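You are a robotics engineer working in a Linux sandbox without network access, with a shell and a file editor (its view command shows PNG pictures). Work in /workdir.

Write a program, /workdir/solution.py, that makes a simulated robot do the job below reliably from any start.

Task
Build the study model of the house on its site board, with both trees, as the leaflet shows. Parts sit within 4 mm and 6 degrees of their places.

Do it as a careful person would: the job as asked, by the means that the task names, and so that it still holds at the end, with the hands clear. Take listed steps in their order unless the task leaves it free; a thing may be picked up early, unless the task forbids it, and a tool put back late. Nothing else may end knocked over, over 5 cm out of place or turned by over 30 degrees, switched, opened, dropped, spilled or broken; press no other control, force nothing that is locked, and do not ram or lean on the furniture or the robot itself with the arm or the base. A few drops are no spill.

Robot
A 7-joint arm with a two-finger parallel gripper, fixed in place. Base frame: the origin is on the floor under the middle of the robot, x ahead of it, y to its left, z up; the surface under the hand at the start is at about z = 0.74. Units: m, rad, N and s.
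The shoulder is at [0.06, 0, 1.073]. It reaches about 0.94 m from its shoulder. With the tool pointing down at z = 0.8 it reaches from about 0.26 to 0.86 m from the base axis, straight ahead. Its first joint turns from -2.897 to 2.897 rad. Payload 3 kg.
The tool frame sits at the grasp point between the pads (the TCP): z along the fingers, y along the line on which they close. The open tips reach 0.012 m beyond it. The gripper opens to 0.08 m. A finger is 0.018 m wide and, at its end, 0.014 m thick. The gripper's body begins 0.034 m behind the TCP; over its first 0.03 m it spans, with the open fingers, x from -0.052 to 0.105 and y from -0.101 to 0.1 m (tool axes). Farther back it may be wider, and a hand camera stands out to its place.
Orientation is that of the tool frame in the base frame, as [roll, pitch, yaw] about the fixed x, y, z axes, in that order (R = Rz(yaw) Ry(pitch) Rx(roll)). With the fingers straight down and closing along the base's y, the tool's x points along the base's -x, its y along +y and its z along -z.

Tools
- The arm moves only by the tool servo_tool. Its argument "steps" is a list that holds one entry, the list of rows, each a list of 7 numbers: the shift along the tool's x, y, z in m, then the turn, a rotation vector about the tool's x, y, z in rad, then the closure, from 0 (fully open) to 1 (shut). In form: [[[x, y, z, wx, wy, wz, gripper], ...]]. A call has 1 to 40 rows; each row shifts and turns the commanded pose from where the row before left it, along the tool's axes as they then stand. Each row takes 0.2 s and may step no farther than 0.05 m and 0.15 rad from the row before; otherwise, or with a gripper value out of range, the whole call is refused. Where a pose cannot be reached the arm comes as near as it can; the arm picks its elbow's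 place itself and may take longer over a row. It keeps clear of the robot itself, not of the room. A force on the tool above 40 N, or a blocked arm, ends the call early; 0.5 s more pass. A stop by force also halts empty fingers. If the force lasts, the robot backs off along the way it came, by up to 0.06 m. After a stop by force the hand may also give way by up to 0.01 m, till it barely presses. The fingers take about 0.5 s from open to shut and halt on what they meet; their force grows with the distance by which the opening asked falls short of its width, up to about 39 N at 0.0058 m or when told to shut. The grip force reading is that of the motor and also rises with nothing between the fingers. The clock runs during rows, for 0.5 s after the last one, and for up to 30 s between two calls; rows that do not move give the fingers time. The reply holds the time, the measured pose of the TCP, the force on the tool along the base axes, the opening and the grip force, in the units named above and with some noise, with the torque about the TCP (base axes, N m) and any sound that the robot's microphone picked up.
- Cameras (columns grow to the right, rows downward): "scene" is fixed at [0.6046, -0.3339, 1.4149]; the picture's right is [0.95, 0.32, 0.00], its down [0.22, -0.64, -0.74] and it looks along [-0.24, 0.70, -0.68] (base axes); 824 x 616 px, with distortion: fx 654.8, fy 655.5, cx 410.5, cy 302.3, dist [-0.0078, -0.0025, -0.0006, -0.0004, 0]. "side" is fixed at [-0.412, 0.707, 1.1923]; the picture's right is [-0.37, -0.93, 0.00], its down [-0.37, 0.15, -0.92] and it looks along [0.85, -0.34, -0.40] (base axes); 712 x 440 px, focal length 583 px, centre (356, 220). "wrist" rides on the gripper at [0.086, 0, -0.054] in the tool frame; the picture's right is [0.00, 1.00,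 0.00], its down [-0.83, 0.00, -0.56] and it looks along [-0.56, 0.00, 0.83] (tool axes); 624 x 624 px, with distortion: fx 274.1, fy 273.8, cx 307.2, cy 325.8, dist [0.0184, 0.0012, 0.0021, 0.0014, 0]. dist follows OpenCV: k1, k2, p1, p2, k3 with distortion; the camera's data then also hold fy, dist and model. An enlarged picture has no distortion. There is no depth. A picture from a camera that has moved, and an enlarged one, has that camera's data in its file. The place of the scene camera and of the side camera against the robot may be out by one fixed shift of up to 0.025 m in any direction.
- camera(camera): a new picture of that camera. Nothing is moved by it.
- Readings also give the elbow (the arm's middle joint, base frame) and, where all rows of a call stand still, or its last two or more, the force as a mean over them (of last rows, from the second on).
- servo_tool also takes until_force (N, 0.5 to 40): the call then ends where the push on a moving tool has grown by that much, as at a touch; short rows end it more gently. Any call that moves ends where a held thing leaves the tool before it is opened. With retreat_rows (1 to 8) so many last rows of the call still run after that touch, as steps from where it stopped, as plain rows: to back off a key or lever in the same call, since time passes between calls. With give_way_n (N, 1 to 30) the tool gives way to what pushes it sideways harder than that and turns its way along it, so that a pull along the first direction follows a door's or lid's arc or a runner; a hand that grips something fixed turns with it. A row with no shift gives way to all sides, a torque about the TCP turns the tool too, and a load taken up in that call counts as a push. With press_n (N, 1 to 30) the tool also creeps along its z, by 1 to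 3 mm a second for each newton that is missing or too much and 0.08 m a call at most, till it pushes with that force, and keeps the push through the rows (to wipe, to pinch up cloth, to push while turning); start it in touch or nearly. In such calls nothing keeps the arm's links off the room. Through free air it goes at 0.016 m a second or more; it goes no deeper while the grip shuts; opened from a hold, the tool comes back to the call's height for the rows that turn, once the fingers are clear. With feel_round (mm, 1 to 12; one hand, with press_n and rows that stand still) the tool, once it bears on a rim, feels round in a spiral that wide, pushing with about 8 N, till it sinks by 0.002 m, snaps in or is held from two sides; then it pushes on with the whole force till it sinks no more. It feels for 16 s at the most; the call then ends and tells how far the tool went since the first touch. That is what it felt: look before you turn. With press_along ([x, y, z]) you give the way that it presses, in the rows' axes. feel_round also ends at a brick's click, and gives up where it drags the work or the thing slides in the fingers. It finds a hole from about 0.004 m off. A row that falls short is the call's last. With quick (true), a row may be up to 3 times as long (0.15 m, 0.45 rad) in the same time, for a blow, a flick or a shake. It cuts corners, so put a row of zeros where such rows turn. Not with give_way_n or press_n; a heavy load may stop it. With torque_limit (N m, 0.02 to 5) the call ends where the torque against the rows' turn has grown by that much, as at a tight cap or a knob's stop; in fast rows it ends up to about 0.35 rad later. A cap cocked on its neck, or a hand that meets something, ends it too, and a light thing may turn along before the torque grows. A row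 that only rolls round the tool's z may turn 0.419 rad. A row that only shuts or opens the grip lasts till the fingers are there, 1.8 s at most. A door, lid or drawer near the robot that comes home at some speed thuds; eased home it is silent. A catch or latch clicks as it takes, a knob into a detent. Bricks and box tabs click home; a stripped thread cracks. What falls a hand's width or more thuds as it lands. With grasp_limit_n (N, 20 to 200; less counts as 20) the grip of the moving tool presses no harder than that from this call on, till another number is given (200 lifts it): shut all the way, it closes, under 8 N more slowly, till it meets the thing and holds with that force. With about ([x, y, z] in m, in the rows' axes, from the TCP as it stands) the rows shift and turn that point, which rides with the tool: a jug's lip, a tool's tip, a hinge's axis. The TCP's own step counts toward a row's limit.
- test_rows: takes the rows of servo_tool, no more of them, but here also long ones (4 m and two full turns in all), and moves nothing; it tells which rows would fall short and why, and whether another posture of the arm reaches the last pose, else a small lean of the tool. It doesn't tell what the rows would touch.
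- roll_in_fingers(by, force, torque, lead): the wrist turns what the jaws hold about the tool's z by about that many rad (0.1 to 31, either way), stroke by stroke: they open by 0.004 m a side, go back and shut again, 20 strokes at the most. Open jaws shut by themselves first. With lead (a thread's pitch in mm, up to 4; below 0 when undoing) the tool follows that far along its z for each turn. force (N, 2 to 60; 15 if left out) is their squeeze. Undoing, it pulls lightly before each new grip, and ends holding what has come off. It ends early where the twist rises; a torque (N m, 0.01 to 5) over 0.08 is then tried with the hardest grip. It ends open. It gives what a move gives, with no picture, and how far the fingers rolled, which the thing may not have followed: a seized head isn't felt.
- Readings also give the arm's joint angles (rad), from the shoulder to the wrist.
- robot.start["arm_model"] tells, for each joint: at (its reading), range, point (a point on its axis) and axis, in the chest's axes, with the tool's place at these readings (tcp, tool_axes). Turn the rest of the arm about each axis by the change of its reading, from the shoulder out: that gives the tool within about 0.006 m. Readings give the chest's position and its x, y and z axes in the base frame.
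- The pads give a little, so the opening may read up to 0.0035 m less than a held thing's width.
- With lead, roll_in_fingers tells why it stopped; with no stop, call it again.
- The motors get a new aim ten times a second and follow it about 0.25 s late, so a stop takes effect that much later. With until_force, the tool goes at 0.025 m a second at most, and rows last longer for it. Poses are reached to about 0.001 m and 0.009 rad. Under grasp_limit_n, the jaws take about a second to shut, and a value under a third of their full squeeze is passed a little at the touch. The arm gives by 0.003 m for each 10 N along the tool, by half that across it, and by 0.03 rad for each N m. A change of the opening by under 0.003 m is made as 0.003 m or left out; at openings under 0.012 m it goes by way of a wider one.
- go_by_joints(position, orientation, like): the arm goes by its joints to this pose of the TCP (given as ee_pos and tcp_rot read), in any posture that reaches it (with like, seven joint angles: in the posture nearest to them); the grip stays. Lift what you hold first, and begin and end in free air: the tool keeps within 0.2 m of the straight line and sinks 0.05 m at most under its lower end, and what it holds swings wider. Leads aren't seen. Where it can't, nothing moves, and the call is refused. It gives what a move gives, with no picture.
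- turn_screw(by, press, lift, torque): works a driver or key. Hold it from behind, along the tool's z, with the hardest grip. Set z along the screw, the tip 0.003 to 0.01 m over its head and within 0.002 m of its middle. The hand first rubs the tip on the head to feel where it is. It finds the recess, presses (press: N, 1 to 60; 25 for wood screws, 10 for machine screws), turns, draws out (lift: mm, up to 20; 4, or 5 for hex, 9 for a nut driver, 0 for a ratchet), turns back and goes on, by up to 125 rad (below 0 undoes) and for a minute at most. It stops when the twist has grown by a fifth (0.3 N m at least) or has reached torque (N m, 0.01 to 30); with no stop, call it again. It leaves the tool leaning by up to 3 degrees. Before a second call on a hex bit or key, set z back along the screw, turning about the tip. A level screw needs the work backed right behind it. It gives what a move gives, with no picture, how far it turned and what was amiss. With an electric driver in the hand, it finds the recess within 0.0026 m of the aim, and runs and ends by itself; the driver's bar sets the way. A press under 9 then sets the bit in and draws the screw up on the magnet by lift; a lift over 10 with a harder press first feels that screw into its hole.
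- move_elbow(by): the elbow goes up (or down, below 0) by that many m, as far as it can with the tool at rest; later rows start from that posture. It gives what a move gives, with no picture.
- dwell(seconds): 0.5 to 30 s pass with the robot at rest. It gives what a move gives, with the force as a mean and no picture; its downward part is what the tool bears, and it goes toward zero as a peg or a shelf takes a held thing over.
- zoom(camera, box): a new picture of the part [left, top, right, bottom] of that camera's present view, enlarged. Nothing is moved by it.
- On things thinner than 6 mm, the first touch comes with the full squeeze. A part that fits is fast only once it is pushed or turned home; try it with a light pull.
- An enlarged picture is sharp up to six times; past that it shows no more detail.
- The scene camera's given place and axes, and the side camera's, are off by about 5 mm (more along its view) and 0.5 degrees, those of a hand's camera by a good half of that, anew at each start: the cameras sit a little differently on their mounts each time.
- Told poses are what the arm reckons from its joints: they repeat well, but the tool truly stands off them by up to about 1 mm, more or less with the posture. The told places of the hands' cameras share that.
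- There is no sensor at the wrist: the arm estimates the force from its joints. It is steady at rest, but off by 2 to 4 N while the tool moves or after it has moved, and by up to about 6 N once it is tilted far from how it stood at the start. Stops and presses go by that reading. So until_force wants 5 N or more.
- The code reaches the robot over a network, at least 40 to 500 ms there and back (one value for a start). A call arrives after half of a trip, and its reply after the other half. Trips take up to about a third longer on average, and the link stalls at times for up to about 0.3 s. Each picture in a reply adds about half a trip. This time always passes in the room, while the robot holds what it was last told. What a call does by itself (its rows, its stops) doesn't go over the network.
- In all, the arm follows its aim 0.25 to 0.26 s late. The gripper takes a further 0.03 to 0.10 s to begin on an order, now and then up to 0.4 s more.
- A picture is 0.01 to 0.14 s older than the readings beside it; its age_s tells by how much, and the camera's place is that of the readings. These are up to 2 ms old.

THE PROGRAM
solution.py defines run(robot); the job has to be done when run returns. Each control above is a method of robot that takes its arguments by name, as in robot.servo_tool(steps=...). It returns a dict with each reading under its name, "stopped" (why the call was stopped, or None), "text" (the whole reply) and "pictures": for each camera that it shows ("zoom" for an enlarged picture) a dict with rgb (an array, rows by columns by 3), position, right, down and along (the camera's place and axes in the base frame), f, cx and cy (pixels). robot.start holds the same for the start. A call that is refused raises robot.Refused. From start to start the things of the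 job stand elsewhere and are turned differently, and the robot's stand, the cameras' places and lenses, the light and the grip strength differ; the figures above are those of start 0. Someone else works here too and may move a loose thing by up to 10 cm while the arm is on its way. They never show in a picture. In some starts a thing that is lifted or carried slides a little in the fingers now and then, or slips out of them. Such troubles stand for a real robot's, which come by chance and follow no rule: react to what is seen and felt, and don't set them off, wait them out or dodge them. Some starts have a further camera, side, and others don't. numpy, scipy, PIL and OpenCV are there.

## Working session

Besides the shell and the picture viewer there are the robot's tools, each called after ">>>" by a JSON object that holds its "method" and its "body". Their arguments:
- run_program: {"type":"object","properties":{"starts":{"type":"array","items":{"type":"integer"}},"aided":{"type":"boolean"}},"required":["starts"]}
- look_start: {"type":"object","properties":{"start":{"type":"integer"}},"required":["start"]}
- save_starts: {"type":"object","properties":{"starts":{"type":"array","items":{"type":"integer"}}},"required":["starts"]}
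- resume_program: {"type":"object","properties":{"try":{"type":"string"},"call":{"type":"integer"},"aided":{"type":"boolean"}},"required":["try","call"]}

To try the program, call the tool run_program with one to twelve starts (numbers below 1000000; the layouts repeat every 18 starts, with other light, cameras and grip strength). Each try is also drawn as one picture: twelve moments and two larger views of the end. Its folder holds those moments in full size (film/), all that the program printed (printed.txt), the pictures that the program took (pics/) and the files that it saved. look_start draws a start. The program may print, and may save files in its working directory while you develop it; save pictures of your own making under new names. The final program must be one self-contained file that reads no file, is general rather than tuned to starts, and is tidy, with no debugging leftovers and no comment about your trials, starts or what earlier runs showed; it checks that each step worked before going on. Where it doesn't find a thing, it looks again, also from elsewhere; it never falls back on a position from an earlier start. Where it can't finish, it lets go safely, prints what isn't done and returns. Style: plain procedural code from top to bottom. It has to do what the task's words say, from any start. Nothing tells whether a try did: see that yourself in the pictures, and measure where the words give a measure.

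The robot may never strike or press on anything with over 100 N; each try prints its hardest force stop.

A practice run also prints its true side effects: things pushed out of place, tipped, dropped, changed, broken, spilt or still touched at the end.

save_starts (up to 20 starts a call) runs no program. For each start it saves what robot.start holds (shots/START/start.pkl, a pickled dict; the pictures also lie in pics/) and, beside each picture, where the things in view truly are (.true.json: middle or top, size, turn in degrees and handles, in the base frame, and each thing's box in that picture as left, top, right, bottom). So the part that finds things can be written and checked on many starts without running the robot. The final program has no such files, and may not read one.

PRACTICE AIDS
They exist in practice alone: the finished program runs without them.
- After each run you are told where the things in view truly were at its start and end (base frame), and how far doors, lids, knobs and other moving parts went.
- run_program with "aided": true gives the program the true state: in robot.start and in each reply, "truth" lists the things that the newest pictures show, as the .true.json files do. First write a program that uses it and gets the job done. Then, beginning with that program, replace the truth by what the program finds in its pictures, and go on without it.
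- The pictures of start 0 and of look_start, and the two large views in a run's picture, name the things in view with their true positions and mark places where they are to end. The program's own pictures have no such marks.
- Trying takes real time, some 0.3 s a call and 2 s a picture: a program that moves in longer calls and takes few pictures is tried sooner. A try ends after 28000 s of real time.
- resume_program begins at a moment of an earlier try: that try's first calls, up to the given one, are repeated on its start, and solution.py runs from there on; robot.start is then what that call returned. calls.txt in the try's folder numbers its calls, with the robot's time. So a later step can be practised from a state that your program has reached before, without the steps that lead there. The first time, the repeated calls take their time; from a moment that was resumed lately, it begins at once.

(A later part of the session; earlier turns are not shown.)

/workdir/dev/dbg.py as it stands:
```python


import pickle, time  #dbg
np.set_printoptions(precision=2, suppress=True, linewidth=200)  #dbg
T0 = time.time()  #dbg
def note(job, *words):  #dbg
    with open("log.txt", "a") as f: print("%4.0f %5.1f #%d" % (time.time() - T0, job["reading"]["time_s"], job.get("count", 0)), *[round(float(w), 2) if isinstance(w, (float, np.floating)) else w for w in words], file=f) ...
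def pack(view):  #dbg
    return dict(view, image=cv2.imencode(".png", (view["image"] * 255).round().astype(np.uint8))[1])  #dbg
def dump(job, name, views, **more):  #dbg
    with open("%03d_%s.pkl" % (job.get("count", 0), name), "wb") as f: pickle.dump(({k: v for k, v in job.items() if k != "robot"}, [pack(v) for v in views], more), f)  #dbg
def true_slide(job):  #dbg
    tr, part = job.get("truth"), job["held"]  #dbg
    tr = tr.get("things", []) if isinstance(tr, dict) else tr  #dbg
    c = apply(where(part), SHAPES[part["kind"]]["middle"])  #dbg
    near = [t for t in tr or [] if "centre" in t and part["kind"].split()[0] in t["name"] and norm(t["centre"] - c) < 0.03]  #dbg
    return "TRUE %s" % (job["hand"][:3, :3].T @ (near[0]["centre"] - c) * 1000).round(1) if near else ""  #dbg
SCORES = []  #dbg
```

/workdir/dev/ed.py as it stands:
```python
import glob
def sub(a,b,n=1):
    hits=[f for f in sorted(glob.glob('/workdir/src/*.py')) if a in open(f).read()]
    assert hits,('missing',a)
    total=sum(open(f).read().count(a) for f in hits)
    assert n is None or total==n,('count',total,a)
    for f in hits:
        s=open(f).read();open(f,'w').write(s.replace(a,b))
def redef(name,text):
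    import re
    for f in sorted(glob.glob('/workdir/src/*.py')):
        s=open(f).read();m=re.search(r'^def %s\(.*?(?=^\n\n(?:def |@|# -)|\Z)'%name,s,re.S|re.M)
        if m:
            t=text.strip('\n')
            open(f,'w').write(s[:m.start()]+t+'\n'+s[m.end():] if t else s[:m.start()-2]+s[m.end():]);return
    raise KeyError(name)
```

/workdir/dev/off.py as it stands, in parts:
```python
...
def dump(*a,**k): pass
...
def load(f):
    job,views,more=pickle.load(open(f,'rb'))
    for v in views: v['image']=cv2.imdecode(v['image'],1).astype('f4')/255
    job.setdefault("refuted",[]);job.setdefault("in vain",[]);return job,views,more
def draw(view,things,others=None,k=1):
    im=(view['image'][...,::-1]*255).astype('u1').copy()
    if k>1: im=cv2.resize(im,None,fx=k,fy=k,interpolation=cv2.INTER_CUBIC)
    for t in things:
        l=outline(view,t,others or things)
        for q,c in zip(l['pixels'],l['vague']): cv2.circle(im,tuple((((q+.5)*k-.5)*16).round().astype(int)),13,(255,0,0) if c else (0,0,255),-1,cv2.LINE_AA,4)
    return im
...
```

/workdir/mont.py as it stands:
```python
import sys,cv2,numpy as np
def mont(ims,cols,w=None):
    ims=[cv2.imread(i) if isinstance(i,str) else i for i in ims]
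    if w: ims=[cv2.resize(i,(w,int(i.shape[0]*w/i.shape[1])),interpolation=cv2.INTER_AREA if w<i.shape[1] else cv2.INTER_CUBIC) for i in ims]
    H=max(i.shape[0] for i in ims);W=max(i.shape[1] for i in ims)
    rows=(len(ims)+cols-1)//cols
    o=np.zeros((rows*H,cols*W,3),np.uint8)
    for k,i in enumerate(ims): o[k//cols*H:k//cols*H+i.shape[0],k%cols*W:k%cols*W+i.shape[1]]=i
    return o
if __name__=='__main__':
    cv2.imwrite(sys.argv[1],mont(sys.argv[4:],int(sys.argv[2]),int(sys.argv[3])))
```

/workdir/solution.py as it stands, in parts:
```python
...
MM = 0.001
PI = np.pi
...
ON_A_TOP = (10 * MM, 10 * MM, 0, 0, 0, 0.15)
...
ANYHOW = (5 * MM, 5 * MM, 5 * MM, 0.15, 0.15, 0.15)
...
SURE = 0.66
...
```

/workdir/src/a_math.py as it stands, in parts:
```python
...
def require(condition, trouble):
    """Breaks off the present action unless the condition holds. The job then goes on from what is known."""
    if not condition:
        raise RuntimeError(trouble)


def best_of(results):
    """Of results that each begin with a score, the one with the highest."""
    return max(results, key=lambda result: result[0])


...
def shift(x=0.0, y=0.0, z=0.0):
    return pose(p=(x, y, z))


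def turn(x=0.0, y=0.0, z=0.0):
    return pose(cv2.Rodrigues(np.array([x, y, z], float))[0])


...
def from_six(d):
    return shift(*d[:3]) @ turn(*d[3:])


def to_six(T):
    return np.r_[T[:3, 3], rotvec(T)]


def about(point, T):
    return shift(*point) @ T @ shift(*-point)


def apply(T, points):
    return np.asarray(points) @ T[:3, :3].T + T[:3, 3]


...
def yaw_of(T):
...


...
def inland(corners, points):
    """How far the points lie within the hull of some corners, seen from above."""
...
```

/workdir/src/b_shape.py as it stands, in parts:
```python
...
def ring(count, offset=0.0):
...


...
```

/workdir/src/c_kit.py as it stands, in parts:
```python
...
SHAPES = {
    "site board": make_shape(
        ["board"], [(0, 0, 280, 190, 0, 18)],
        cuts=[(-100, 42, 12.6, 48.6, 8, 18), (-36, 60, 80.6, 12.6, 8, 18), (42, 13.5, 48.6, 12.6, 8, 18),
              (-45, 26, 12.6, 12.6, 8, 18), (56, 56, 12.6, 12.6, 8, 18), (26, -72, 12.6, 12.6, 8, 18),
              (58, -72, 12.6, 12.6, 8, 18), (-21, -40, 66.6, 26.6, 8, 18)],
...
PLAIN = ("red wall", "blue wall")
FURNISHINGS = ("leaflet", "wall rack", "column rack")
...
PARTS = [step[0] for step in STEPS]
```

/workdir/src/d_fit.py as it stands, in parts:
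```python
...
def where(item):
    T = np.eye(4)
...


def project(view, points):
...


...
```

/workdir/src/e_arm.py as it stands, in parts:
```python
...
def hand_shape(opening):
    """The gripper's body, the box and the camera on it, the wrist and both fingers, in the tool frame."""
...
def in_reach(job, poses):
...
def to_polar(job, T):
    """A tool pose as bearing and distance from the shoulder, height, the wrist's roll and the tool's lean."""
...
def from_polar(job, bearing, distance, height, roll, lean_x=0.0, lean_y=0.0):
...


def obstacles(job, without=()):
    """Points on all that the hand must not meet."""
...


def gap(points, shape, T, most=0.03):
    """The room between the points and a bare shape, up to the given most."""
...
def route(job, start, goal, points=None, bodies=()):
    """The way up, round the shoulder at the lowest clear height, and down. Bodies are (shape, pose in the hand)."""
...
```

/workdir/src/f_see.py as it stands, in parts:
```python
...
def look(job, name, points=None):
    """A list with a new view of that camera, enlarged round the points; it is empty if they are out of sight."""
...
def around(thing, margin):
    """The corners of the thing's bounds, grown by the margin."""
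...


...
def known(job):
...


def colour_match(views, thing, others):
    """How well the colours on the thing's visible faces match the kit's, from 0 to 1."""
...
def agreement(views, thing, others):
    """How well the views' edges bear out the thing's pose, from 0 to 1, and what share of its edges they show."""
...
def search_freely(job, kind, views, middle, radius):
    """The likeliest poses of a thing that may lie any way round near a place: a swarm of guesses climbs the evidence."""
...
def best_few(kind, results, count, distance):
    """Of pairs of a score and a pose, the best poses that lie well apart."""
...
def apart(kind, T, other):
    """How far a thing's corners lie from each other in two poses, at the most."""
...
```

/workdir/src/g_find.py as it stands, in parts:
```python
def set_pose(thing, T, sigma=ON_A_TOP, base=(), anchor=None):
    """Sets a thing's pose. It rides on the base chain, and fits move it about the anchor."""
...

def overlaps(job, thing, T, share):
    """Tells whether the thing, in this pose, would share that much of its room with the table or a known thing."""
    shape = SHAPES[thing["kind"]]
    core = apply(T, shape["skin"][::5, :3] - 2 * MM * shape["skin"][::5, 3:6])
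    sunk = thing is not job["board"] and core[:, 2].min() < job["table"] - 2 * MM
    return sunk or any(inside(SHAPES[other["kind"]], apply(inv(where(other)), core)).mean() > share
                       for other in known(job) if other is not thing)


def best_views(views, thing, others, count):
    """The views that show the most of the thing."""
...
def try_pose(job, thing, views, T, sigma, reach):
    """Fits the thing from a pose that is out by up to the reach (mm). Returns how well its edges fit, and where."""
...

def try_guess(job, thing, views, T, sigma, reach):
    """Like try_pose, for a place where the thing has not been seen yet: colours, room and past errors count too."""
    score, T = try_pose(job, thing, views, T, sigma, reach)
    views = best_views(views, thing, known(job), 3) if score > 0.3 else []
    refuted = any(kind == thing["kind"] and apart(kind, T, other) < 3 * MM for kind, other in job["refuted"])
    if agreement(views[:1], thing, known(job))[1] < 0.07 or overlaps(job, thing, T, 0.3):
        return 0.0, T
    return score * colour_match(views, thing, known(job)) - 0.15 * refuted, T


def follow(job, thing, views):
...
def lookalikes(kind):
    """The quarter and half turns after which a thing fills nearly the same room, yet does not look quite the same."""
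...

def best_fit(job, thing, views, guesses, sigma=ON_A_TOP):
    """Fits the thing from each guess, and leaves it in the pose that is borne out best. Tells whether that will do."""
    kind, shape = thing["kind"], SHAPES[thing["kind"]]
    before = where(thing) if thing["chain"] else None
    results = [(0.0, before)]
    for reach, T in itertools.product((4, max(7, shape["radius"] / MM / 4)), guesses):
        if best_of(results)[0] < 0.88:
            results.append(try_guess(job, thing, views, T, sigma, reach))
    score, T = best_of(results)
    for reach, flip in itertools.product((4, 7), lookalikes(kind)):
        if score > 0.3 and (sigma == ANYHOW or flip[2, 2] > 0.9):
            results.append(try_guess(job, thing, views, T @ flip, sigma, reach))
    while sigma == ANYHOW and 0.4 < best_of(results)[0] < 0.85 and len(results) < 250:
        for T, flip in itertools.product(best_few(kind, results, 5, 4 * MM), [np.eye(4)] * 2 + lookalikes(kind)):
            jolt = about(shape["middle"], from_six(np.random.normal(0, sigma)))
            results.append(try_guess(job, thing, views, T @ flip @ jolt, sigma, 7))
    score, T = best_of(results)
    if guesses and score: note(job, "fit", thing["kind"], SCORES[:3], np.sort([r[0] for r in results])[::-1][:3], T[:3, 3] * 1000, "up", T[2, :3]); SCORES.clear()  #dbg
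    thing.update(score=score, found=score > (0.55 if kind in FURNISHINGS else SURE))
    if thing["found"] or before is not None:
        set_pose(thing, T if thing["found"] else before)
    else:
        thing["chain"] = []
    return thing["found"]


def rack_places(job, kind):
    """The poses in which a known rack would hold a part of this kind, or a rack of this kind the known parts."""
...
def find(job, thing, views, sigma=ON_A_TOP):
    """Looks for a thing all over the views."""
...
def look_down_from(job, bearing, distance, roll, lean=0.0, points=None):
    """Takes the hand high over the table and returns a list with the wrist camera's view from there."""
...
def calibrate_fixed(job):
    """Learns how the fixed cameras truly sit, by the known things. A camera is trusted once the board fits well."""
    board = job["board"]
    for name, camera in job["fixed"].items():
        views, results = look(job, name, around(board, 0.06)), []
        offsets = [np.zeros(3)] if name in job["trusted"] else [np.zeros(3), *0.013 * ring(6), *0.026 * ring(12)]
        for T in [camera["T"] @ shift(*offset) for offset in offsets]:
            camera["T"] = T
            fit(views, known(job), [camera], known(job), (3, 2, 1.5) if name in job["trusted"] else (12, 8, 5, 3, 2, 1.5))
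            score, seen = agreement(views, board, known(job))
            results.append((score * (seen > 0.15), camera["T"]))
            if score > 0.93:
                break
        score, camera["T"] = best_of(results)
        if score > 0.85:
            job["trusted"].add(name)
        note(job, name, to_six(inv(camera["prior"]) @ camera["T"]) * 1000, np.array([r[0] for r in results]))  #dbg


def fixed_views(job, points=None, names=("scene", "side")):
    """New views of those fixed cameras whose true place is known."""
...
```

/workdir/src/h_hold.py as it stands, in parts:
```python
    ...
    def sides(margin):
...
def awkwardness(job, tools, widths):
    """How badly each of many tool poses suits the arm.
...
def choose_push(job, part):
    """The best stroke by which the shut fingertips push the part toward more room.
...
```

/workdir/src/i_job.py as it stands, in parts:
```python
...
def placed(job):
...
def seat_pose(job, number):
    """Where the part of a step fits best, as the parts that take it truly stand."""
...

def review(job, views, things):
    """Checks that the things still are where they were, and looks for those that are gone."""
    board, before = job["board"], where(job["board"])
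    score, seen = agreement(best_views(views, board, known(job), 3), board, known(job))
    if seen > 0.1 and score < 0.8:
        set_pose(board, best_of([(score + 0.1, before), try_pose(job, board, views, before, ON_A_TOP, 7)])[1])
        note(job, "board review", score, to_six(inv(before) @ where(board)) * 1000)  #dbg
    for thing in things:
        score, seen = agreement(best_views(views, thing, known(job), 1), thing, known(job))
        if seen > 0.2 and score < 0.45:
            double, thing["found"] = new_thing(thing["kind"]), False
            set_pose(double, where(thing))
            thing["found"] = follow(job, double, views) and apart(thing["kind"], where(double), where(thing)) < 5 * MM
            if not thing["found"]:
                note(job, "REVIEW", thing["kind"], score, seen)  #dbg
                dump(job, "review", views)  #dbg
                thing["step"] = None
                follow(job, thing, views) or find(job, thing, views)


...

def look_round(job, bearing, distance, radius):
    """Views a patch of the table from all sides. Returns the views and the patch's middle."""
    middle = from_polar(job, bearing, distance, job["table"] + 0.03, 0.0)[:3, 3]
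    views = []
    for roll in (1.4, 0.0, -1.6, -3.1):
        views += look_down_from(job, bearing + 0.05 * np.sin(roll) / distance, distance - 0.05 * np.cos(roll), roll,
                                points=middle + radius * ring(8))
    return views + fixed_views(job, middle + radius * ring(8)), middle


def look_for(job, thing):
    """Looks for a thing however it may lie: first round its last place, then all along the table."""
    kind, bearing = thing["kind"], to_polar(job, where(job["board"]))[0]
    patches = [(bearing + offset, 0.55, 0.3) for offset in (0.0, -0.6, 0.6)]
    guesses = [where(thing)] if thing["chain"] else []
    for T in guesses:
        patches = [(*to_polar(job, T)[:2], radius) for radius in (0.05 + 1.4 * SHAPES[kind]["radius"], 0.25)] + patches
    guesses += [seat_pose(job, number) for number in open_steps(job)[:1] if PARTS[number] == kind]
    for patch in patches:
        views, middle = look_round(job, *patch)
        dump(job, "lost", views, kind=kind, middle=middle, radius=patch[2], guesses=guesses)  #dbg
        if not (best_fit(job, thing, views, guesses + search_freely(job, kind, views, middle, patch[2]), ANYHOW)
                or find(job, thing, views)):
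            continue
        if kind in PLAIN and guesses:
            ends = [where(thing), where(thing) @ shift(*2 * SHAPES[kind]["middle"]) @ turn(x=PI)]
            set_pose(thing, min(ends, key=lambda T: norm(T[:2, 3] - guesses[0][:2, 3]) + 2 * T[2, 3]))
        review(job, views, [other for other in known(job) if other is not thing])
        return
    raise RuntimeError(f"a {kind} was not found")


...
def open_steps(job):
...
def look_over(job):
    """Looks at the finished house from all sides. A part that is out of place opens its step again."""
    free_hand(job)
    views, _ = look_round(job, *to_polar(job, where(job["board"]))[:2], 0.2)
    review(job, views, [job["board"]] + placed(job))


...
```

```bash
cd /workdir; python3 - <<'E'
exec(open('/workdir/dev/ed.py').read())
redef('choose_push','''def choose_push(job, part):
    """The best stroke by which the shut fingertips push the part toward more room.

    Returns the tool's poses at its start, abreast of the part's centre and at its end, or None.
    """
    shape, T, hand, strokes = SHAPES[part["kind"]], where(part), hand_shape(0.0), []
    own, centre, points = apply(T, shape["points"]), apply(T, shape["centre"]), obstacles(job, [part])
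    heights = np.arange(own[:, 2].min() + 3 * MM, own[:, 2].max(), 3 * MM)
    beside = KDTree(points[points[:, 2] > heights[0]])
    stances = np.array([shift(0, side * MM, height) @ turn(z=k * PI / 2) @ turn(y=PI + lean) @ shift(z=-12 * MM)
                        for side, height, k, lean in itertools.product((0, 8, -8), heights, range(4), (0, 0.4, -0.4))])
    for way in STROKE * ring(24):
        if not any(overlaps(job, part, shift(*share * way) @ T, 0.05) for share in (0.25, 0.5, 0.75, 1)):
            room = np.minimum(beside.query(own + way)[0], 0.04).mean() + min(inland(job["top"], centre + way), 0.1)
            tools = shift(*centre[:2]) @ turn(z=np.arctan2(way[1], way[0])) @ stances
            costs = awkwardness(job, tools, 0.0) + (tools[:, 2, 3] + np.abs(stances[:, 1, 3]) - 3 * room) / 0.01
            strokes += [(cost, tool, way) for cost, tool in zip(costs, tools) if np.isfinite(cost)]
    for _, tool, way in sorted(strokes, key=lambda stroke: stroke[0]):
        if gap(own, hand, shift(z=2 * MM) @ tool) > 0 or gap(points, hand, tool) < 1.2 * MM:
            continue
        start = tool
        while gap(own, hand, start) < 3 * MM:
            start = shift(*-way / 20) @ start
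        if (all(gap(points, hand, shift(*share * way) @ start) > 1.2 * MM for share in (0, 0.33, 0.67, 1))
                and in_reach(job, route(job, job["aim"], start) + [shift(*way) @ start])):
            return start, tool, shift(*way) @ start
    return None
''')
E
python3 t32.py | grep -v free | tail -n +2; ./lg 036_start48 | grep "LOCATED column" | cut -c1-100; sleep 420; cat /tmp/loc?.txt | wc -l
```

```text
036_start48/222 column [781.15 186.66 745.94] axis [0.81 0.58 0.01] 1.7s
036_start49/103 column [261.23 520.17 746.26] axis [-0.82 -0.58 -0.  ] 2.3s
036_start49/284 tree [676.62 379.95 756.34] axis [-0.61  0.76  0.22] 1.4s
    [653.45 410.74 774.07] [ 22.5  -38.97   0.  ] [ 0.61  0.72  0.77  0.08 -0.   -0.4 ]
036_start50/075 window wall [290.36 707.36 757.97] axis [ 0.47  0.79 -0.4 ] 1.0s
    [268.99 670.34 772.18] [22.5  38.97  0.  ] [ 1.27  0.7   0.77  0.22 -0.   -0.  ]
036_start52/236 terrace slab [359.33 407.27 776.21] axis [-0.34  0.33  0.88] 8.9s
    [408.15 388.32 793.62] [-38.97  22.5    0.  ] [ 0.84  0.52  0.79 -0.21 -0.   -0.  ]
036_start42/467 tree [533.62 244.09 774.49] axis [-0.46 -0.87  0.21] 13.9s
    [508.29 212.15 777.32] [31.82 31.82  0.  ] [ 0.44  0.5   0.78 -1.91 -0.   -0.4 ]
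#123 LOCATED column True [789.7 218.55 780.49] tilt 125.49 TRUE [([0.721, 0.184, 0.782], 0), ([0.725
#129 LOCATED column True [720.57 184.55 782.84] tilt 0.07 TRUE [([0.686, 0.219, 0.782], 0), ([0.721,
#135 LOCATED column True [724.05 258.72 782.33] tilt 0.35 TRUE [([0.686, 0.219, 0.782], 0), ([0.721,
#156 LOCATED column True [679.37 224.99 783.05] tilt 13.95 TRUE [([0.68, 0.224, 0.783], 14), ([0.721
#183 LOCATED column True [784.02 188.72 745.98] tilt 89.43 TRUE [([0.721, 0.184, 0.782], 0), ([0.785
#192 LOCATED column True [720.81 184.43 782.38] tilt 0.0 TRUE [([0.721, 0.184, 0.782], 0), ([0.725, 
#201 LOCATED column True [743.78 179.51 762.16] tilt 89.73 TRUE [([0.745, 0.179, 0.762], 90), ([0.78
#214 LOCATED column True [628.37 334.01 764.5 ] tilt 90.01 TRUE [([0.629, 0.333, 0.764], 90)]
#234 LOCATED column True [281.39 360.63 745.53] tilt 90.48 TRUE [([0.282, 0.36, 0.746], 90)]
#245 LOCATED column True [23.39 634.48 746.43] tilt 89.78 TRUE [([0.025, 0.635, 0.746], 90), ([0.101
165
```

```bash
cd /workdir; sleep 100; python3 v2.py 3 036_start48/123_lost:1r 036_start48/201_lost:1 036_start49/103_lost:3;  sort -k4,4n /tmp/loc?.txt | awk '$4>0.6 && ($4<0.85 || $6>4)' | tr -s ' ' | grep -v "tree r0.1. 0.9" | cut -c1-100; awk '$4>=0.85' /tmp/loc?.txt | wc -l;  awk '$4<=0.6 {printf "%s %s %s; ", $1,$2,$4}' <(sort /tmp/loc?.txt) | sed 's/start//g'
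```

```text
start51/373 tree r0.10 0.64 err -1 [355.78 502.62 825.38] 28s
start53/356 staircase r0.30 0.65 err 44 [488.18 -95.9 778.37] 31s
start48/111 column r0.10 0.66 err 424 [527.41 633.54 778.13] 30s
start48/150 column r0.25 0.66 err 203 [758.48 443.89 855.05] 24s
start48/192 column r0.10 0.68 err 219 [592.7 237.97 955.1 ] 12s
start52/443 notched_wall r0.30 0.74 err 287 [747.25 406.51 759.91] 23s
start53/350 staircase r0.30 0.75 err 307 [715.4 70.46 752.61] 25s
start52/411 notched_wall r0.30 0.76 err 331 [789.1 416.13 747.09] 21s
start48/123 column r0.30 0.77 err 25 [784.05 218.32 780.26] 26s
start53/124 window_wall r0.30 0.77 err 938 [ 214.81 -662.79 809.52] 18s
start48/117 column r0.25 0.78 err 424 [527.21 632.57 764.88] 32s
start48/201 column r0.10 0.79 err 1 [744.01 179.61 761.87] 16s
start53/362 staircase r0.30 0.79 err 295 [706.44 60.83 747.77] 25s
start53/344 staircase r0.25 0.81 err 307 [774.16 -27.31 845.44] 20s
start48/214 column r0.10 0.82 err 1 [628.46 334.04 763.74] 27s
start48/314 staircase r0.12 0.82 err 1 [787.67 135.85 777.81] 36s
start48/398 tree r0.10 0.82 err -1 [627.03 298.74 785.98] 24s
start52/449 notched_wall r0.30 0.82 err 5 [396.45 485.62 841.32] 15s
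start48/144 column r0.10 0.83 err 215 [550.11 274.38 946.4 ] 14s
start53/149 column r0.25 0.84 err 222 [708.6 78.36 767.8 ] 18s
start48/129 column r0.10 0.85 err 8 [720.62 184.61 774.19] 16s
start48/324 staircase r0.12 0.86 err 12 [479.4 347.79 781.77] 23s
start52/345 roof r0.30 0.86 err 573 [-129.72 279.62 924.43] 9s
start52/417 notched_wall r0.30 0.86 err 278 [738.41 412.72 761.3 ] 19s
start52/480 notched_wall r0.30 0.86 err 262 [721.52 426.55 762.98] 4s
start53/155 column r0.30 0.87 err 219 [692.49 88.51 759.47] 14s
start53/170 column r0.10 0.89 err 247 [679.95 55.32 926.51] 10s
start48/135 column r0.10 0.92 err 8 [724.13 258.85 773.89] 17s
start52/125 column r0.10 0.93 err 8 [409.4 435.38 776.1 ] 2s
start37/131 column r0.10 0.96 err 8 [629.32 286.86 773.97] 2s
143
42/122 column 0.55; 49/264 tree 0.56; 50/049 red_wall 0.00; 50/385 tree 0.53; 50/420 tree 0.00; 50/426 tree 0.12; 50/432 tree 0.00; 50/438 tree 0.17; 50/444 tree 0.19; 52/029 blue_wall 0.37; 52/322 roof 0.33; 52/328 roof 0.10; 52/334 roof 0.02; 52/340 roof 0.48; 52/399 notched_wall 0.35; 52/405 notched_wall 0.58; 52/431 notched_wall 0.37; 52/462 notched_wall 0.36; 53/106 window_wall 0.04; 53/118 window_wall 0.40; 53/143 column 0.32; 
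```

View /tmp/o.png

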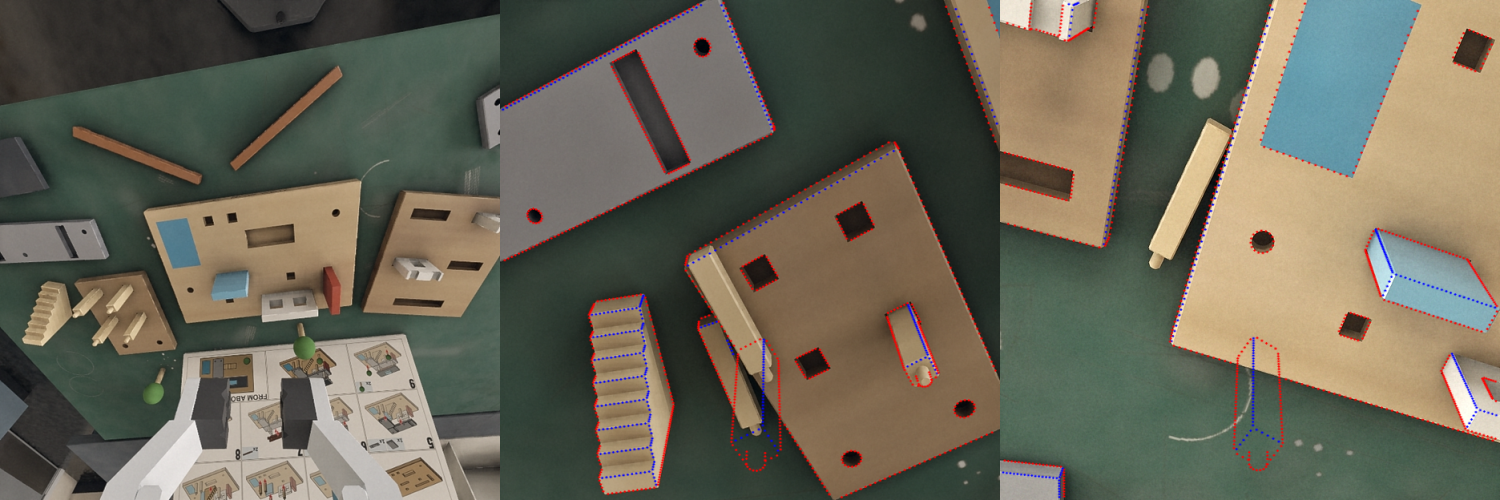

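```bash
cd /workdir; cat > t33.py <<'E'
exec(open('dev/off.py').read())
ims=[]
for f in sys.argv[1:]:
    job,V,m=load(f'runs/{f}_lost.pkl');kind=m['kind'];t=[t for t in job['things'] if t['kind']==kind and not t['found']][0];P=where(t)
    print(f,'last',P[:3,3]*1000,'cast',job['casts'])
    G=sorted(rack_places(job,kind),key=lambda T:norm(T[:2,3]-P[:2,3]))[:1]
    if kind=='window wall': G=[shift(.604,.1895,.746)@turn(z=yaw_of(P))]
    for T in G:
        s,X=try_pose(job,t,V,T,ANYHOW,4);print('  ',round(s,2),X[:3,3]*1000,[round(colour_match([v],t,known(job)),2) for v in V],overlaps(job,t,X,.05),[round(agreement([v],t,known(job))[0],2) for v in V])
    ims.append(draw(V[1],known(job)))
for i,im in enumerate(ims): cv2.imwrite(f'/tmp/v{i}.png',im)
os.system('python3 mont.py /tmp/o.png 3 430 '+' '.join(f'/tmp/v{i}.png' for i in range(len(ims))))
E
python3 t33.py 036_start48/111 036_start48/144 036_start53/106 036_start53/143 036_start42/122 036_start53/170
```

```text
036_start48/111 last [515.59 631.63 740.03] cast {'scene': array([ 0.13, -0.25, -0.4 ]), 'side': array([ 0.09, -0.2 , -0.34]), 'wrist': array([ 0.16, -0.22, -0.49])}
   0.0 [723.73 258.86 746.03] [1.0, 1.0, 1.0, 1.0, 1.0, 1.0] False [0.0, 0.0, 0.0, 0.0, 0.0, 0.0]
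036_start48/144 last [685.43 220.13 799.82] cast {'scene': array([ 0.13, -0.25, -0.41]), 'side': array([ 0.09, -0.2 , -0.34]), 'wrist': array([ 0.15, -0.24, -0.72])}
   0.36 [683.57 221.08 745.72] [1.0, 1.0, np.float64(0.53), np.float64(0.88), np.float64(0.65), np.float64(0.96)] False [0.32, 0.3, 0.43, 0.46, 0.39, 0.27]
036_start53/106 last [603.99 189.13 839.87] cast {'scene': array([ 0.14, -0.24, -0.53]), 'side': array([ 0.08, -0.22, -0.35]), 'wrist': array([ 0.12, -0.21, -0.33])}
   0.96 [604.08 189.13 745.92] [1.0, 1.0, 1.0, 1.0, 1.0, 1.0] True [0.96, 0.91, 0.92, 0.94, 0.95, 0.97]
036_start53/143 last [557.19 -50.85 827.36] cast {'scene': array([ 0.13, -0.24, -0.53]), 'side': array([ 0.08, -0.22, -0.35]), 'wrist': array([ 0.11, -0.22, -0.55])}
   0.0 [ 543.57 -330.01  746.02] [1.0, 1.0, 1.0, 1.0, 1.0, 1.0] True [0.0, 0.0, 0.0, 0.0, 0.0, 0.0]
036_start42/122 last [675.03 139.17 839.98] cast {'scene': array([ 0.13, -0.25, -0.46]), 'side': array([ 0.14, -0.25, -0.42]), 'wrist': array([ 0.1 , -0.26, -0.5 ])}
   0.9 [670.17 128.15 745.94] [1.0, 1.0, 1.0, 1.0, 1.0, 1.0] True [0.96, 0.79, 0.81, 0.84, 0.69, 0.95]
036_start53/170 last [596.89 142.08 746.02] cast {'scene': array([ 0.14, -0.24, -0.53]), 'side': array([ 0.08, -0.22, -0.35]), 'wrist': array([ 0.12, -0.21, -0.43])}
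   0.0 [ 543.57 -330.01  746.02] [1.0, 1.0, 1.0, 1.0, 1.0, 1.0] True [0.0, 0.0, 0.0, 0.0, 0.0, 0.0]
```

View /tmp/o.png

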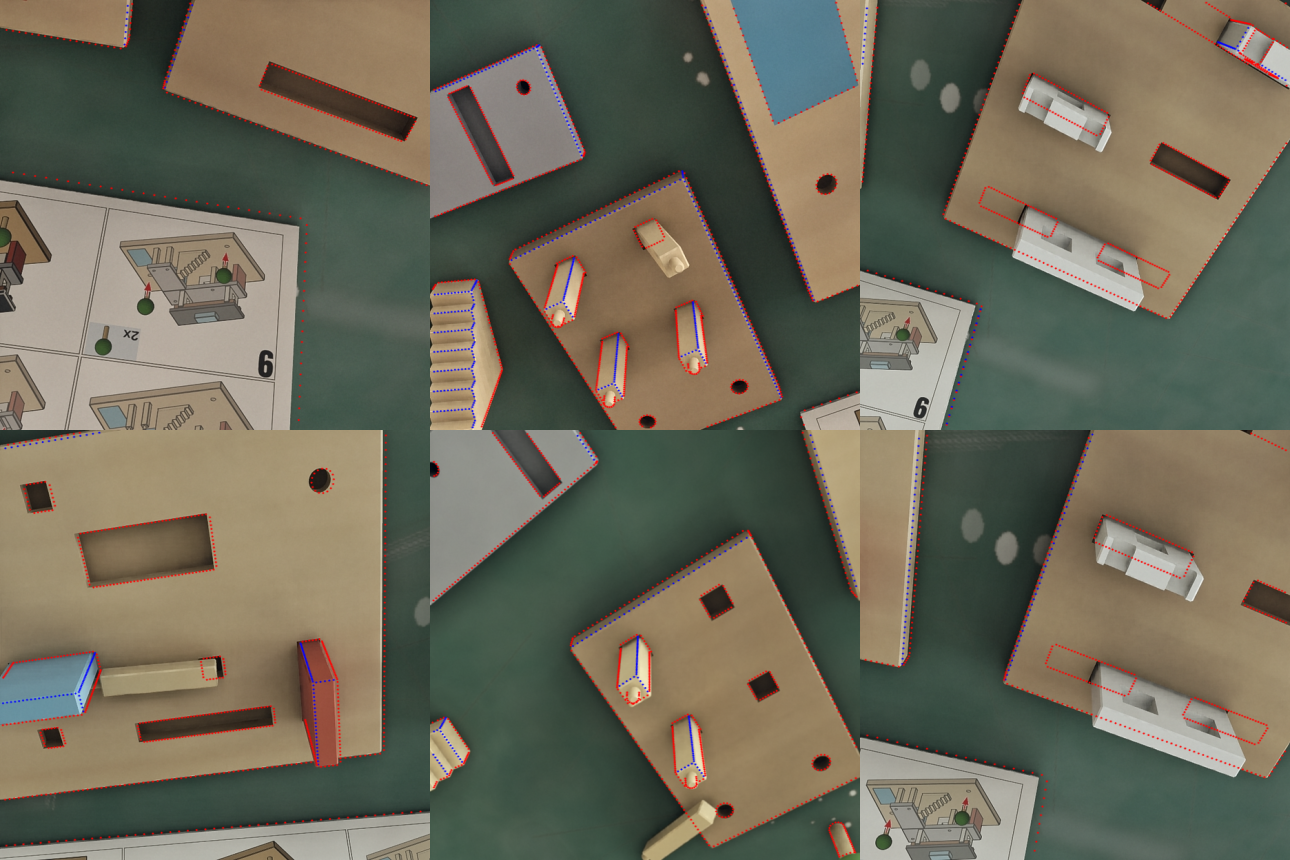

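```bash
cd /workdir; for s in 48 53; do ./lg 036_start$s | grep -E "^#17 fit (column|leaf)|^#1[0-9] (scene|side)|mount" | cut -c1-130; done; ./lg 036_start53 | grep -E "^#1[3-7][0-9] (LOCATED|REVIEW|SETBACK)" | cut -c1-90; for d in runs/03[26]*; do echo -n "${d:5}: "; ./lg ${d:5} | grep "^#1[0-9] fit" | sed -E 's/^#[0-9]+ fit ([a-z ]+) \[[^]]*\] \[([0-9.]+).*/\1 \2/' | awk '$NF<0.8 {printf "%s; ", $0}'; echo; done
```

```text
#11 mount [2.19 -0.17 8.44 0.75 0.38 -2.31] table 740.03 [0.99 0.29]
#12 scene [0.22 1.34 -20.99 7.14 -2.45 3. ] [1.]
#13 side [-3.73 -5.46 -17.46 4.64 -0.55 3.37] [0.44 0.48 0.4 0.44 0.52 0.97]
#17 fit leaflet [0.45, 0.4, 0.38] [0.74 0.74 0.7 ] [629.28 515.48 742.03] up [0. 0.87 0.49]
#17 fit column rack [0.59, 0.57, 0.49] [0.81 0.81 0.64] [744.95 244.73 740.03] up [0. 0. 1.]
#17 fit column [] [0.96] [685.16 219.79 746.03] up [0. -0. 1.]
#17 fit column [] [0.91 0. ] [724.19 258.69 746.03] up [0. 0. 1.]
#17 fit column [] [0.96 0. 0. ] [720.6 184.48 746.03] up [0. -0. 1.]
#17 fit column [] [0.98 0. 0. ] [759.46 223.38 746.03] up [0. 0. 1.]
#17 fit leaflet [0.45, 0.4, 0.38] [0.8 0.8 0.8] [733.25 616.68 999.91] up [0. -0.87 0.49]
#18 scene [-4.05 -0.54 -0.82 -0.78 -2.04 0.13] [0.]
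#19 side [-2.51 -6.67 -18.48 3.46 -1.88 2.76] [0.99]
#11 mount [-0.84 -3.51 0.58 2.93 -0.53 -0.65] table 740.02 [0.99 0.33]
#12 scene [-8.75 -6.09 -7.5 0.55 -8. -5.26] [0.39 0.38 0.37 0.5 0.99]
#13 side [5.53 -15.62 -8.94 -0.13 -0.37 -0.59] [0.54 0.44 0.42 0.4 0.41 0.99]
#17 fit leaflet [0.53, 0.41, 0.41] [0.69 0.69 0.69] [680.66 -72.46 742.02] up [-0. 0.87 0.49]
#17 fit column rack [0.66, 0.65, 0.59] [0.81 0.81 0.62] [548.81 -354.96 740.02] up [-0. 0. 1.]
#17 fit column [] [0.94] [488.34 -330.59 746.02] up [-0. 0. 1.]
#17 fit column [] [0.97 0. ] [543.46 -329.71 746.02] up [-0. 0. 1.]
#17 fit column [] [0.95 0. 0. ] [488.72 -380.67 746.02] up [-0. 0. 1.]
#17 fit column [] [0.96 0. 0. ] [543.91 -380.21 746.02] up [-0. 0. 1.]
#17 fit leaflet [0.53, 0.41, 0.4] [0.69 0.69 0.69] [680.66 -72.46 742.02] up [-0. 0.87 0.49]
#18 scene [-8.64 -5.95 -7.5 0.59 -7.97 -4.77] [0.99]
#19 side [6.22 -16.64 -10.1 -1.12 -0.93 -0.67] [0.99]
#130 LOCATED window wall False [604.05 189.18 871.87] tilt 0.14 TRUE []
#130 SETBACK a window wall was not found
#137 SETBACK the column slipped out of the fingers
#161 LOCATED column True [596.89 142.08 782.37] tilt 0.0 TRUE []
#164 SETBACK the column is not where it was seen
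#176 LOCATED column True [557.15 -76.85 764.32] tilt 90.02 TRUE [([0.557, -0.084, 0.764], 
032_start36: leaflet 0.77; wall rack 0.; column rack 0.77; red wall 0.76; notched wall 0.76; leaflet 0.77; 
032_start38: leaflet 0.51; wall rack 0.75; leaflet 0.51; 
032_start40: leaflet 0.76; wall rack 0.76; leaflet 0.77; 
032_start41: leaflet 0.77; wall rack 0.79; leaflet 0.77; 
032_start46: leaflet 0.74; wall rack 0.67; column rack 0.75; leaflet 0.76; 
032_start47: leaflet 0.67; wall rack 0.72; column rack 0.77; leaflet 0.67; 
036_start37: leaflet 0.68; wall rack 0.66; leaflet 0.68; 
036_start42: leaflet 0.74; wall rack 0.72; column rack 0.79; leaflet 0.74; 
036_start48: leaflet 0.74; wall rack 0.76; 
036_start49: leaflet 0.75; wall rack 0.78; leaflet 0.75; 
036_start50: leaflet 0.72; wall rack 0.74; leaflet 0.72; 
036_start51: leaflet 0.77; wall rack 0.66; column rack 0.76; beam 0.78; leaflet 0.78; beam 0.78; 
036_start52: wall rack 0.7; notched wall 0.79; notched wall 0.79; 
036_start53: leaflet 0.69; wall rack 0.34; beam 0.7; leaflet 0.69; wall rack 0.72; beam 0.7; 
```

```bash
cd /workdir; python3 - <<'E'
exec(open('/workdir/dev/ed.py').read())
redef('try_guess','''def try_guess(job, thing, views, T, sigma, reach):
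    """Like try_pose, for a place where the thing has not been seen yet: colours, room and past errors count too."""
    score, T = try_pose(job, thing, views, T, sigma, reach)
    best = best_views(views, thing, known(job), 3) if score > 0.3 else []
    witnesses = sum(agreement([view], thing, known(job))[1] > 0.06 for view in best)
    if witnesses < min(2, len(views)) or overlaps(job, thing, T):
        return 0.0, T
    refuted = any(kind == thing["kind"] and apart(kind, T, other) < 3 * MM for kind, other in job["refuted"])
    return score * colour_match(best, thing, known(job)) - 0.15 * refuted, T
''')
sub('def overlaps(job, thing, T, share):','def overlaps(job, thing, T, share=0.05):')
sub('@ T, 0.05) for share','@ T) for share')
redef('best_fit','''def best_fit(job, thing, views, guesses, sigma=ON_A_TOP, enough=SURE, tries=0):
    """Fits the thing from each guess, and leaves it in the pose that is borne out best. Tells whether that will do.

    While it has tries left and no good fit, it starts again from near the best few.
    """
    kind, shape = thing["kind"], SHAPES[thing["kind"]]
    before = where(thing) if thing["chain"] else None
    results = [(0.0, before)]
    for reach, T in itertools.product((4, max(7, shape["radius"] / MM / 4)), guesses):
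        if best_of(results)[0] < 0.88:
            results.append(try_guess(job, thing, views, T, sigma, reach))
    score, T = best_of(results)
    for reach, flip in itertools.product((4, 7), lookalikes(kind)):
        if score > 0.3 and (sigma == ANYHOW or flip[2, 2] > 0.9):
            results.append(try_guess(job, thing, views, T @ flip, sigma, reach))
    while len(results) < tries and 0.3 < best_of(results)[0] < 0.88:
        for T, flip in itertools.product(best_few(kind, results, 5, 4 * MM), [np.eye(4)] * 2 + lookalikes(kind)):
            jolt = about(shape["middle"], from_six(np.random.normal(0, sigma)))
            results.append(try_guess(job, thing, views, T @ flip @ jolt, sigma, 7))
    score, T = best_of(results)
    if guesses and score: note(job, "fit", thing["kind"], SCORES[:3], np.sort([r[0] for r in results])[::-1][:3], T[:3, 3] * 1000, "up", T[2, :3]); SCORES.clear()  #dbg
    thing.update(score=score, found=score > (0.5 if kind in FURNISHINGS else enough))
    if thing["found"] or before is not None:
        set_pose(thing, T if thing["found"] else before)
    else:
        thing["chain"] = []
    return thing["found"]
''')
sub('''        views, results = look(job, name, around(board, 0.06)), []
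''','''        views, results = look(job, name, around(board, 0.06)), [(0.85, camera["T"])]
''')
sub('''    board, before = job["board"], where(job["board"])
    score, seen = agreement(best_views(views, board, known(job), 3), board, known(job))
    if seen > 0.1 and score < 0.8:
        set_pose(board, best_of([(score + 0.1, before), try_pose(job, board, views, before, ON_A_TOP, 7)])[1])
        note(job, "board review", score, to_six(inv(before) @ where(board)) * 1000)  #dbg
''','''    track_board(job, views)
''')
sub('''def review(job, views, things):''','''def track_board(job, views):
    """Follows a small shift of the board, if the views clearly show one."""
    board, before = job["board"], where(job["board"])
    score, seen = agreement(best_views(views, board, known(job), 3), board, known(job))
    if seen > 0.1 and score < 0.8:
        set_pose(board, best_of([(score + 0.1, before), try_pose(job, board, views, before, ON_A_TOP, 7)])[1])
        note(job, "board review", score, to_six(inv(before) @ where(board)) * 1000)  #dbg


def review(job, views, things):''')
redef('look_round','''def look_round(job, middle, radius):
    """Views a patch of the table from all sides."""
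    bearing, distance = to_polar(job, shift(*middle))[:2]
    rim, views = [*middle[:2], job["table"] + 0.03] + radius * ring(8), []
    for roll in (1.4, 0.0, -1.6, -3.1):
        views += look_down_from(job, bearing + 0.05 * np.sin(roll) / distance, distance - 0.05 * np.cos(roll), roll,
                                points=rim)
    return views + fixed_views(job, rim)


def centre_of(thing):
    return apply(where(thing), SHAPES[thing["kind"]]["centre"])


def search_patch(job, thing, guesses, middle, radius=None):
    """Looks for a thing, however it may lie, in a patch of the table. Tells whether it was found.

    What shows in a wide patch has to be borne out by a close look, which is one without a radius.
    """
    kind, close = thing["kind"], radius is None
    radius = radius or 0.05 + 1.4 * SHAPES[kind]["radius"]
    views = look_round(job, middle, radius)
    track_board(job, views)
    dump(job, "lost", views, kind=kind, middle=middle, radius=radius, guesses=guesses)  #dbg
    guesses = guesses + search_freely(job, kind, views, middle, radius) + rack_places(job, kind)
    if not close:
        return ((best_fit(job, thing, views, guesses, ANYHOW, 0.55) or find(job, thing, views))
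                and search_patch(job, dict(thing), [where(thing)], centre_of(thing)))
''')
E
python3 - <<'E'
exec(open('/workdir/dev/ed.py').read())
redef('search_patch','''def search_patch(job, thing, guesses, middle, radius=None):
    """Looks for a thing, however it may lie, in a patch of the table. Tells whether it was found.

    What shows in a wide patch has to be borne out by a close look, which is one without a radius.
    """
    kind, wide, thing["found"] = thing["kind"], radius is not None, False
    radius = radius or 0.05 + 1.4 * SHAPES[kind]["radius"]
    views = look_round(job, middle, radius)
    track_board(job, views)
    dump(job, "lost", views, kind=kind, middle=middle, radius=radius, guesses=guesses)  #dbg
    guesses = guesses + search_freely(job, kind, views, middle, radius) + rack_places(job, kind)
    if wide and (best_fit(job, thing, views, guesses, ANYHOW, 0.55) or find(job, thing, views)):
        if not search_patch(job, thing, [where(thing)], centre_of(thing)):
            job["refuted"].append((kind, where(thing)))
    elif not wide and best_fit(job, thing, views, guesses, ANYHOW, 0.7, 250):
        review(job, views, [other for other in known(job) if other is not thing])
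    return thing["found"]
''')
redef('look_for','''def look_for(job, thing):
    """Looks for a thing: first round its last place, then all along the table.

    Both ends of a plain wall look alike; its foot is taken to be the lower one, or the one nearer to where it was.
    """
    kind, bearing = thing["kind"], to_polar(job, where(job["board"]))[0]
    last = [where(thing)] if thing["chain"] else []
    seats = [seat_pose(job, number) for number in open_steps(job)[:1] if PARTS[number] == kind]
    patches = [(centre_of(thing), radius) for radius in (None, 0.22) if last]
    patches += [(from_polar(job, bearing + offset, 0.55, 0, 0)[:3, 3], 0.3) for offset in (0.0, -0.6, 0.6)]
    require(any(search_patch(job, thing, last + seats, *patch) for patch in 2 * patches), f"a {kind} was not found")
    if kind in PLAIN and last:
        ends = [where(thing), where(thing) @ lookalikes(kind)[0]]
        set_pose(thing, min(ends, key=lambda T: norm(T[:2, 3] - last[0][:2, 3]) + 2 * T[2, 3]))
''')
sub('''    views, _ = look_round(job, *to_polar(job, where(job["board"]))[:2], 0.2)
    review(job, views, [job["board"]] + placed(job))''','''    review(job, look_round(job, centre_of(job["board"]), 0.2), [job["board"]] + placed(job))''')
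E
cat > t31.py <<'E'
exec(open('dev/off.py').read())
def note(*a): pass
fs=sorted(glob.glob('runs/036_*/*lost.pkl'))[int(sys.argv[1])::2]
for f in fs:
    job,V,m=load(f);kind=m['kind'];t=[t for t in job['things'] if t['kind']==kind and not t['found']][0];t0=time.time()
    track_board(job,V);close=abs(m['radius']-.05-1.4*SHAPES[kind]['radius'])<.001
    G=search_freely(job,kind,V,m['middle'],m['radius'])
    best_fit(job,t,V,m['guesses']+G+rack_places(job,kind),ANYHOW,.05,250*close);c=apply(where(t),SHAPES[kind]['middle'])
    e=[norm(x['centre']-c)*1000 for x in job.get('truth') or [] if kind.split()[0] in x['name']]
    print(f[9:-9],kind.replace(' ','_'),'r%.2f'%m['radius'],'%.2f'%t['score'],'err %.0f'%min(e,default=-1),c*1000,'%.0fs'%(time.time()-t0),flush=True)
E
for i in 0 1; do OMP_NUM_THREADS=1 python3 t31.py $i > /tmp/loc$i.txt 2>&1 & done; wait; sort -k4,4n /tmp/loc?.txt | awk '$4>0.55 && ($4<0.85 || $6>4)' | tr -s ' ' | cut -c1-100; awk '$4>=0.85' /tmp/loc?.txt | wc -l;  awk '$4<=0.55 {printf "%s %s %s; ", $1,$2,$4}' <(sort /tmp/loc?.txt) | sed 's/start//g'
```

```text
start48/156 column r0.30 0.56 err 205 [738.3 447.98 858.76] 4s
start52/474 notched_wall r0.30 0.58 err 9 [390.64 474.04 843.48] 5s
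start48/150 column r0.25 0.59 err 4 [681.65 220.31 784.89] 4s
start49/178 staircase r0.25 0.61 err 11 [426.21 441.87 785.72] 3s
start53/149 column r0.25 0.63 err 214 [693.52 80.68 773.57] 4s
start53/176 column r0.25 0.63 err 211 [692.93 76.68 772.48] 3s
start53/362 staircase r0.30 0.63 err 330 [758.78 52.61 832.95] 5s
start52/417 notched_wall r0.30 0.64 err 298 [759.82 391.13 763.2 ] 4s
start52/443 notched_wall r0.30 0.65 err 294 [754. 406.71 758.27] 5s
start49/184 staircase r0.30 0.66 err 11 [426.32 441.88 785.12] 5s
start52/437 notched_wall r0.25 0.73 err 438 [887.85 512.27 757.06] 4s
start48/135 column r0.10 0.78 err 1 [723.98 258.79 782.55] 25s
start48/144 column r0.10 0.79 err 1 [679.71 225. 782.81] 25s
start48/201 column r0.10 0.80 err 1 [744.01 179.61 761.88] 24s
start48/351 terrace_slab r0.13 0.81 err 1 [530. 302.21 817.92] 36s
start52/449 notched_wall r0.30 0.81 err 372 [842.88 382.33 876.41] 4s
start48/214 column r0.10 0.82 err 1 [628.43 334.04 763.56] 25s
start48/314 staircase r0.12 0.82 err 1 [787.48 135.79 778.22] 37s
start52/462 notched_wall r0.10 0.82 err 318 [787.77 442.86 865.05] 16s
start48/398 tree r0.10 0.83 err -1 [627.15 298.69 786.01] 24s
start48/192 column r0.10 0.84 err 1 [720.77 184.45 782.58] 23s
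start52/480 notched_wall r0.30 0.86 err 269 [729.58 416.58 764.39] 5s
132
42/122 column 0.00; 48/111 column 0.00; 48/117 column 0.49; 49/264 tree 0.55; 50/420 tree 0.00; 50/426 tree 0.00; 50/432 tree 0.00; 50/438 tree 0.17; 50/444 tree 0.18; 52/029 blue_wall 0.00; 52/322 roof 0.00; 52/328 roof 0.00; 52/334 roof 0.02; 52/340 roof 0.38; 52/345 roof 0.52; 52/399 notched_wall 0.43; 52/405 notched_wall 0.55; 52/411 notched_wall 0.20; 52/431 notched_wall 0.27; 52/468 notched_wall 0.52; 53/106 window_wall 0.00; 53/112 window_wall 0.20; 53/118 window_wall 0.40; 53/124 window_wall 0.50; 53/130 window_wall 0.34; 53/155 column 0.28; 53/161 column 0.54; 53/170 column 0.47; 53/344 staircase 0.38; 53/350 staircase 0.45; 53/356 staircase 0.55; 
```

```bash
cd /workdir; cat > t34.py <<'E'
exec(open('dev/off.py').read())
ims=[]
for f in sys.argv[1:]:
    job,V,m=load(f'runs/{f}_lost.pkl');kind=m['kind'];t=[t for t in job['things'] if t['kind']==kind and not t['found']][0]
    track_board(job,V);close=abs(m['radius']-.05-1.4*SHAPES[kind]['radius'])<.001
    G=search_freely(job,kind,V,m['middle'],m['radius'])
    best_fit(job,t,V,m['guesses']+G+rack_places(job,kind),ANYHOW,.05,250*close)
    print(np.array([agreement([v],t,known(job)) for v in V]).T)
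    for v in best_views(V,t,known(job),2):
        p=project(v,around(t,.03))[0];c=tuple((p.min(0)+p.max(0))/2);r=int(np.ptp(p,axis=0).max())
        ims+=[cv2.getRectSubPix(draw(v,[t],known(job)+[t],2),(2*r,2*r),(2*c[0],2*c[1]))]
for i,im in enumerate(ims): cv2.imwrite(f'/tmp/v{i}.png',im)
os.system('python3 mont.py /tmp/o.png 4 330 '+' '.join(f'/tmp/v{i}.png' for i in range(len(ims))))
E
python3 t34.py 036_start52/462 036_start52/480
```

```text
    fit notched wall [0.52, 0.51, 0.49] [0.82 0.78 0.78] [794.12 458.74 836.98] up [-0.36 -0.52  0.78]
[[0.95 0.68 0.   0.   0.   0.  ]
 [0.2  0.06 0.   0.   0.   0.  ]]
    fit notched wall [0.43, 0.42, 0.42] [0.86 0.83 0.83] [717.3  400.89 781.11] up [ 0.05  0.76 -0.64]
[[0.   0.9  0.91 0.   0.92 0.7 ]
 [0.   0.45 0.45 0.   0.45 0.45]]
```

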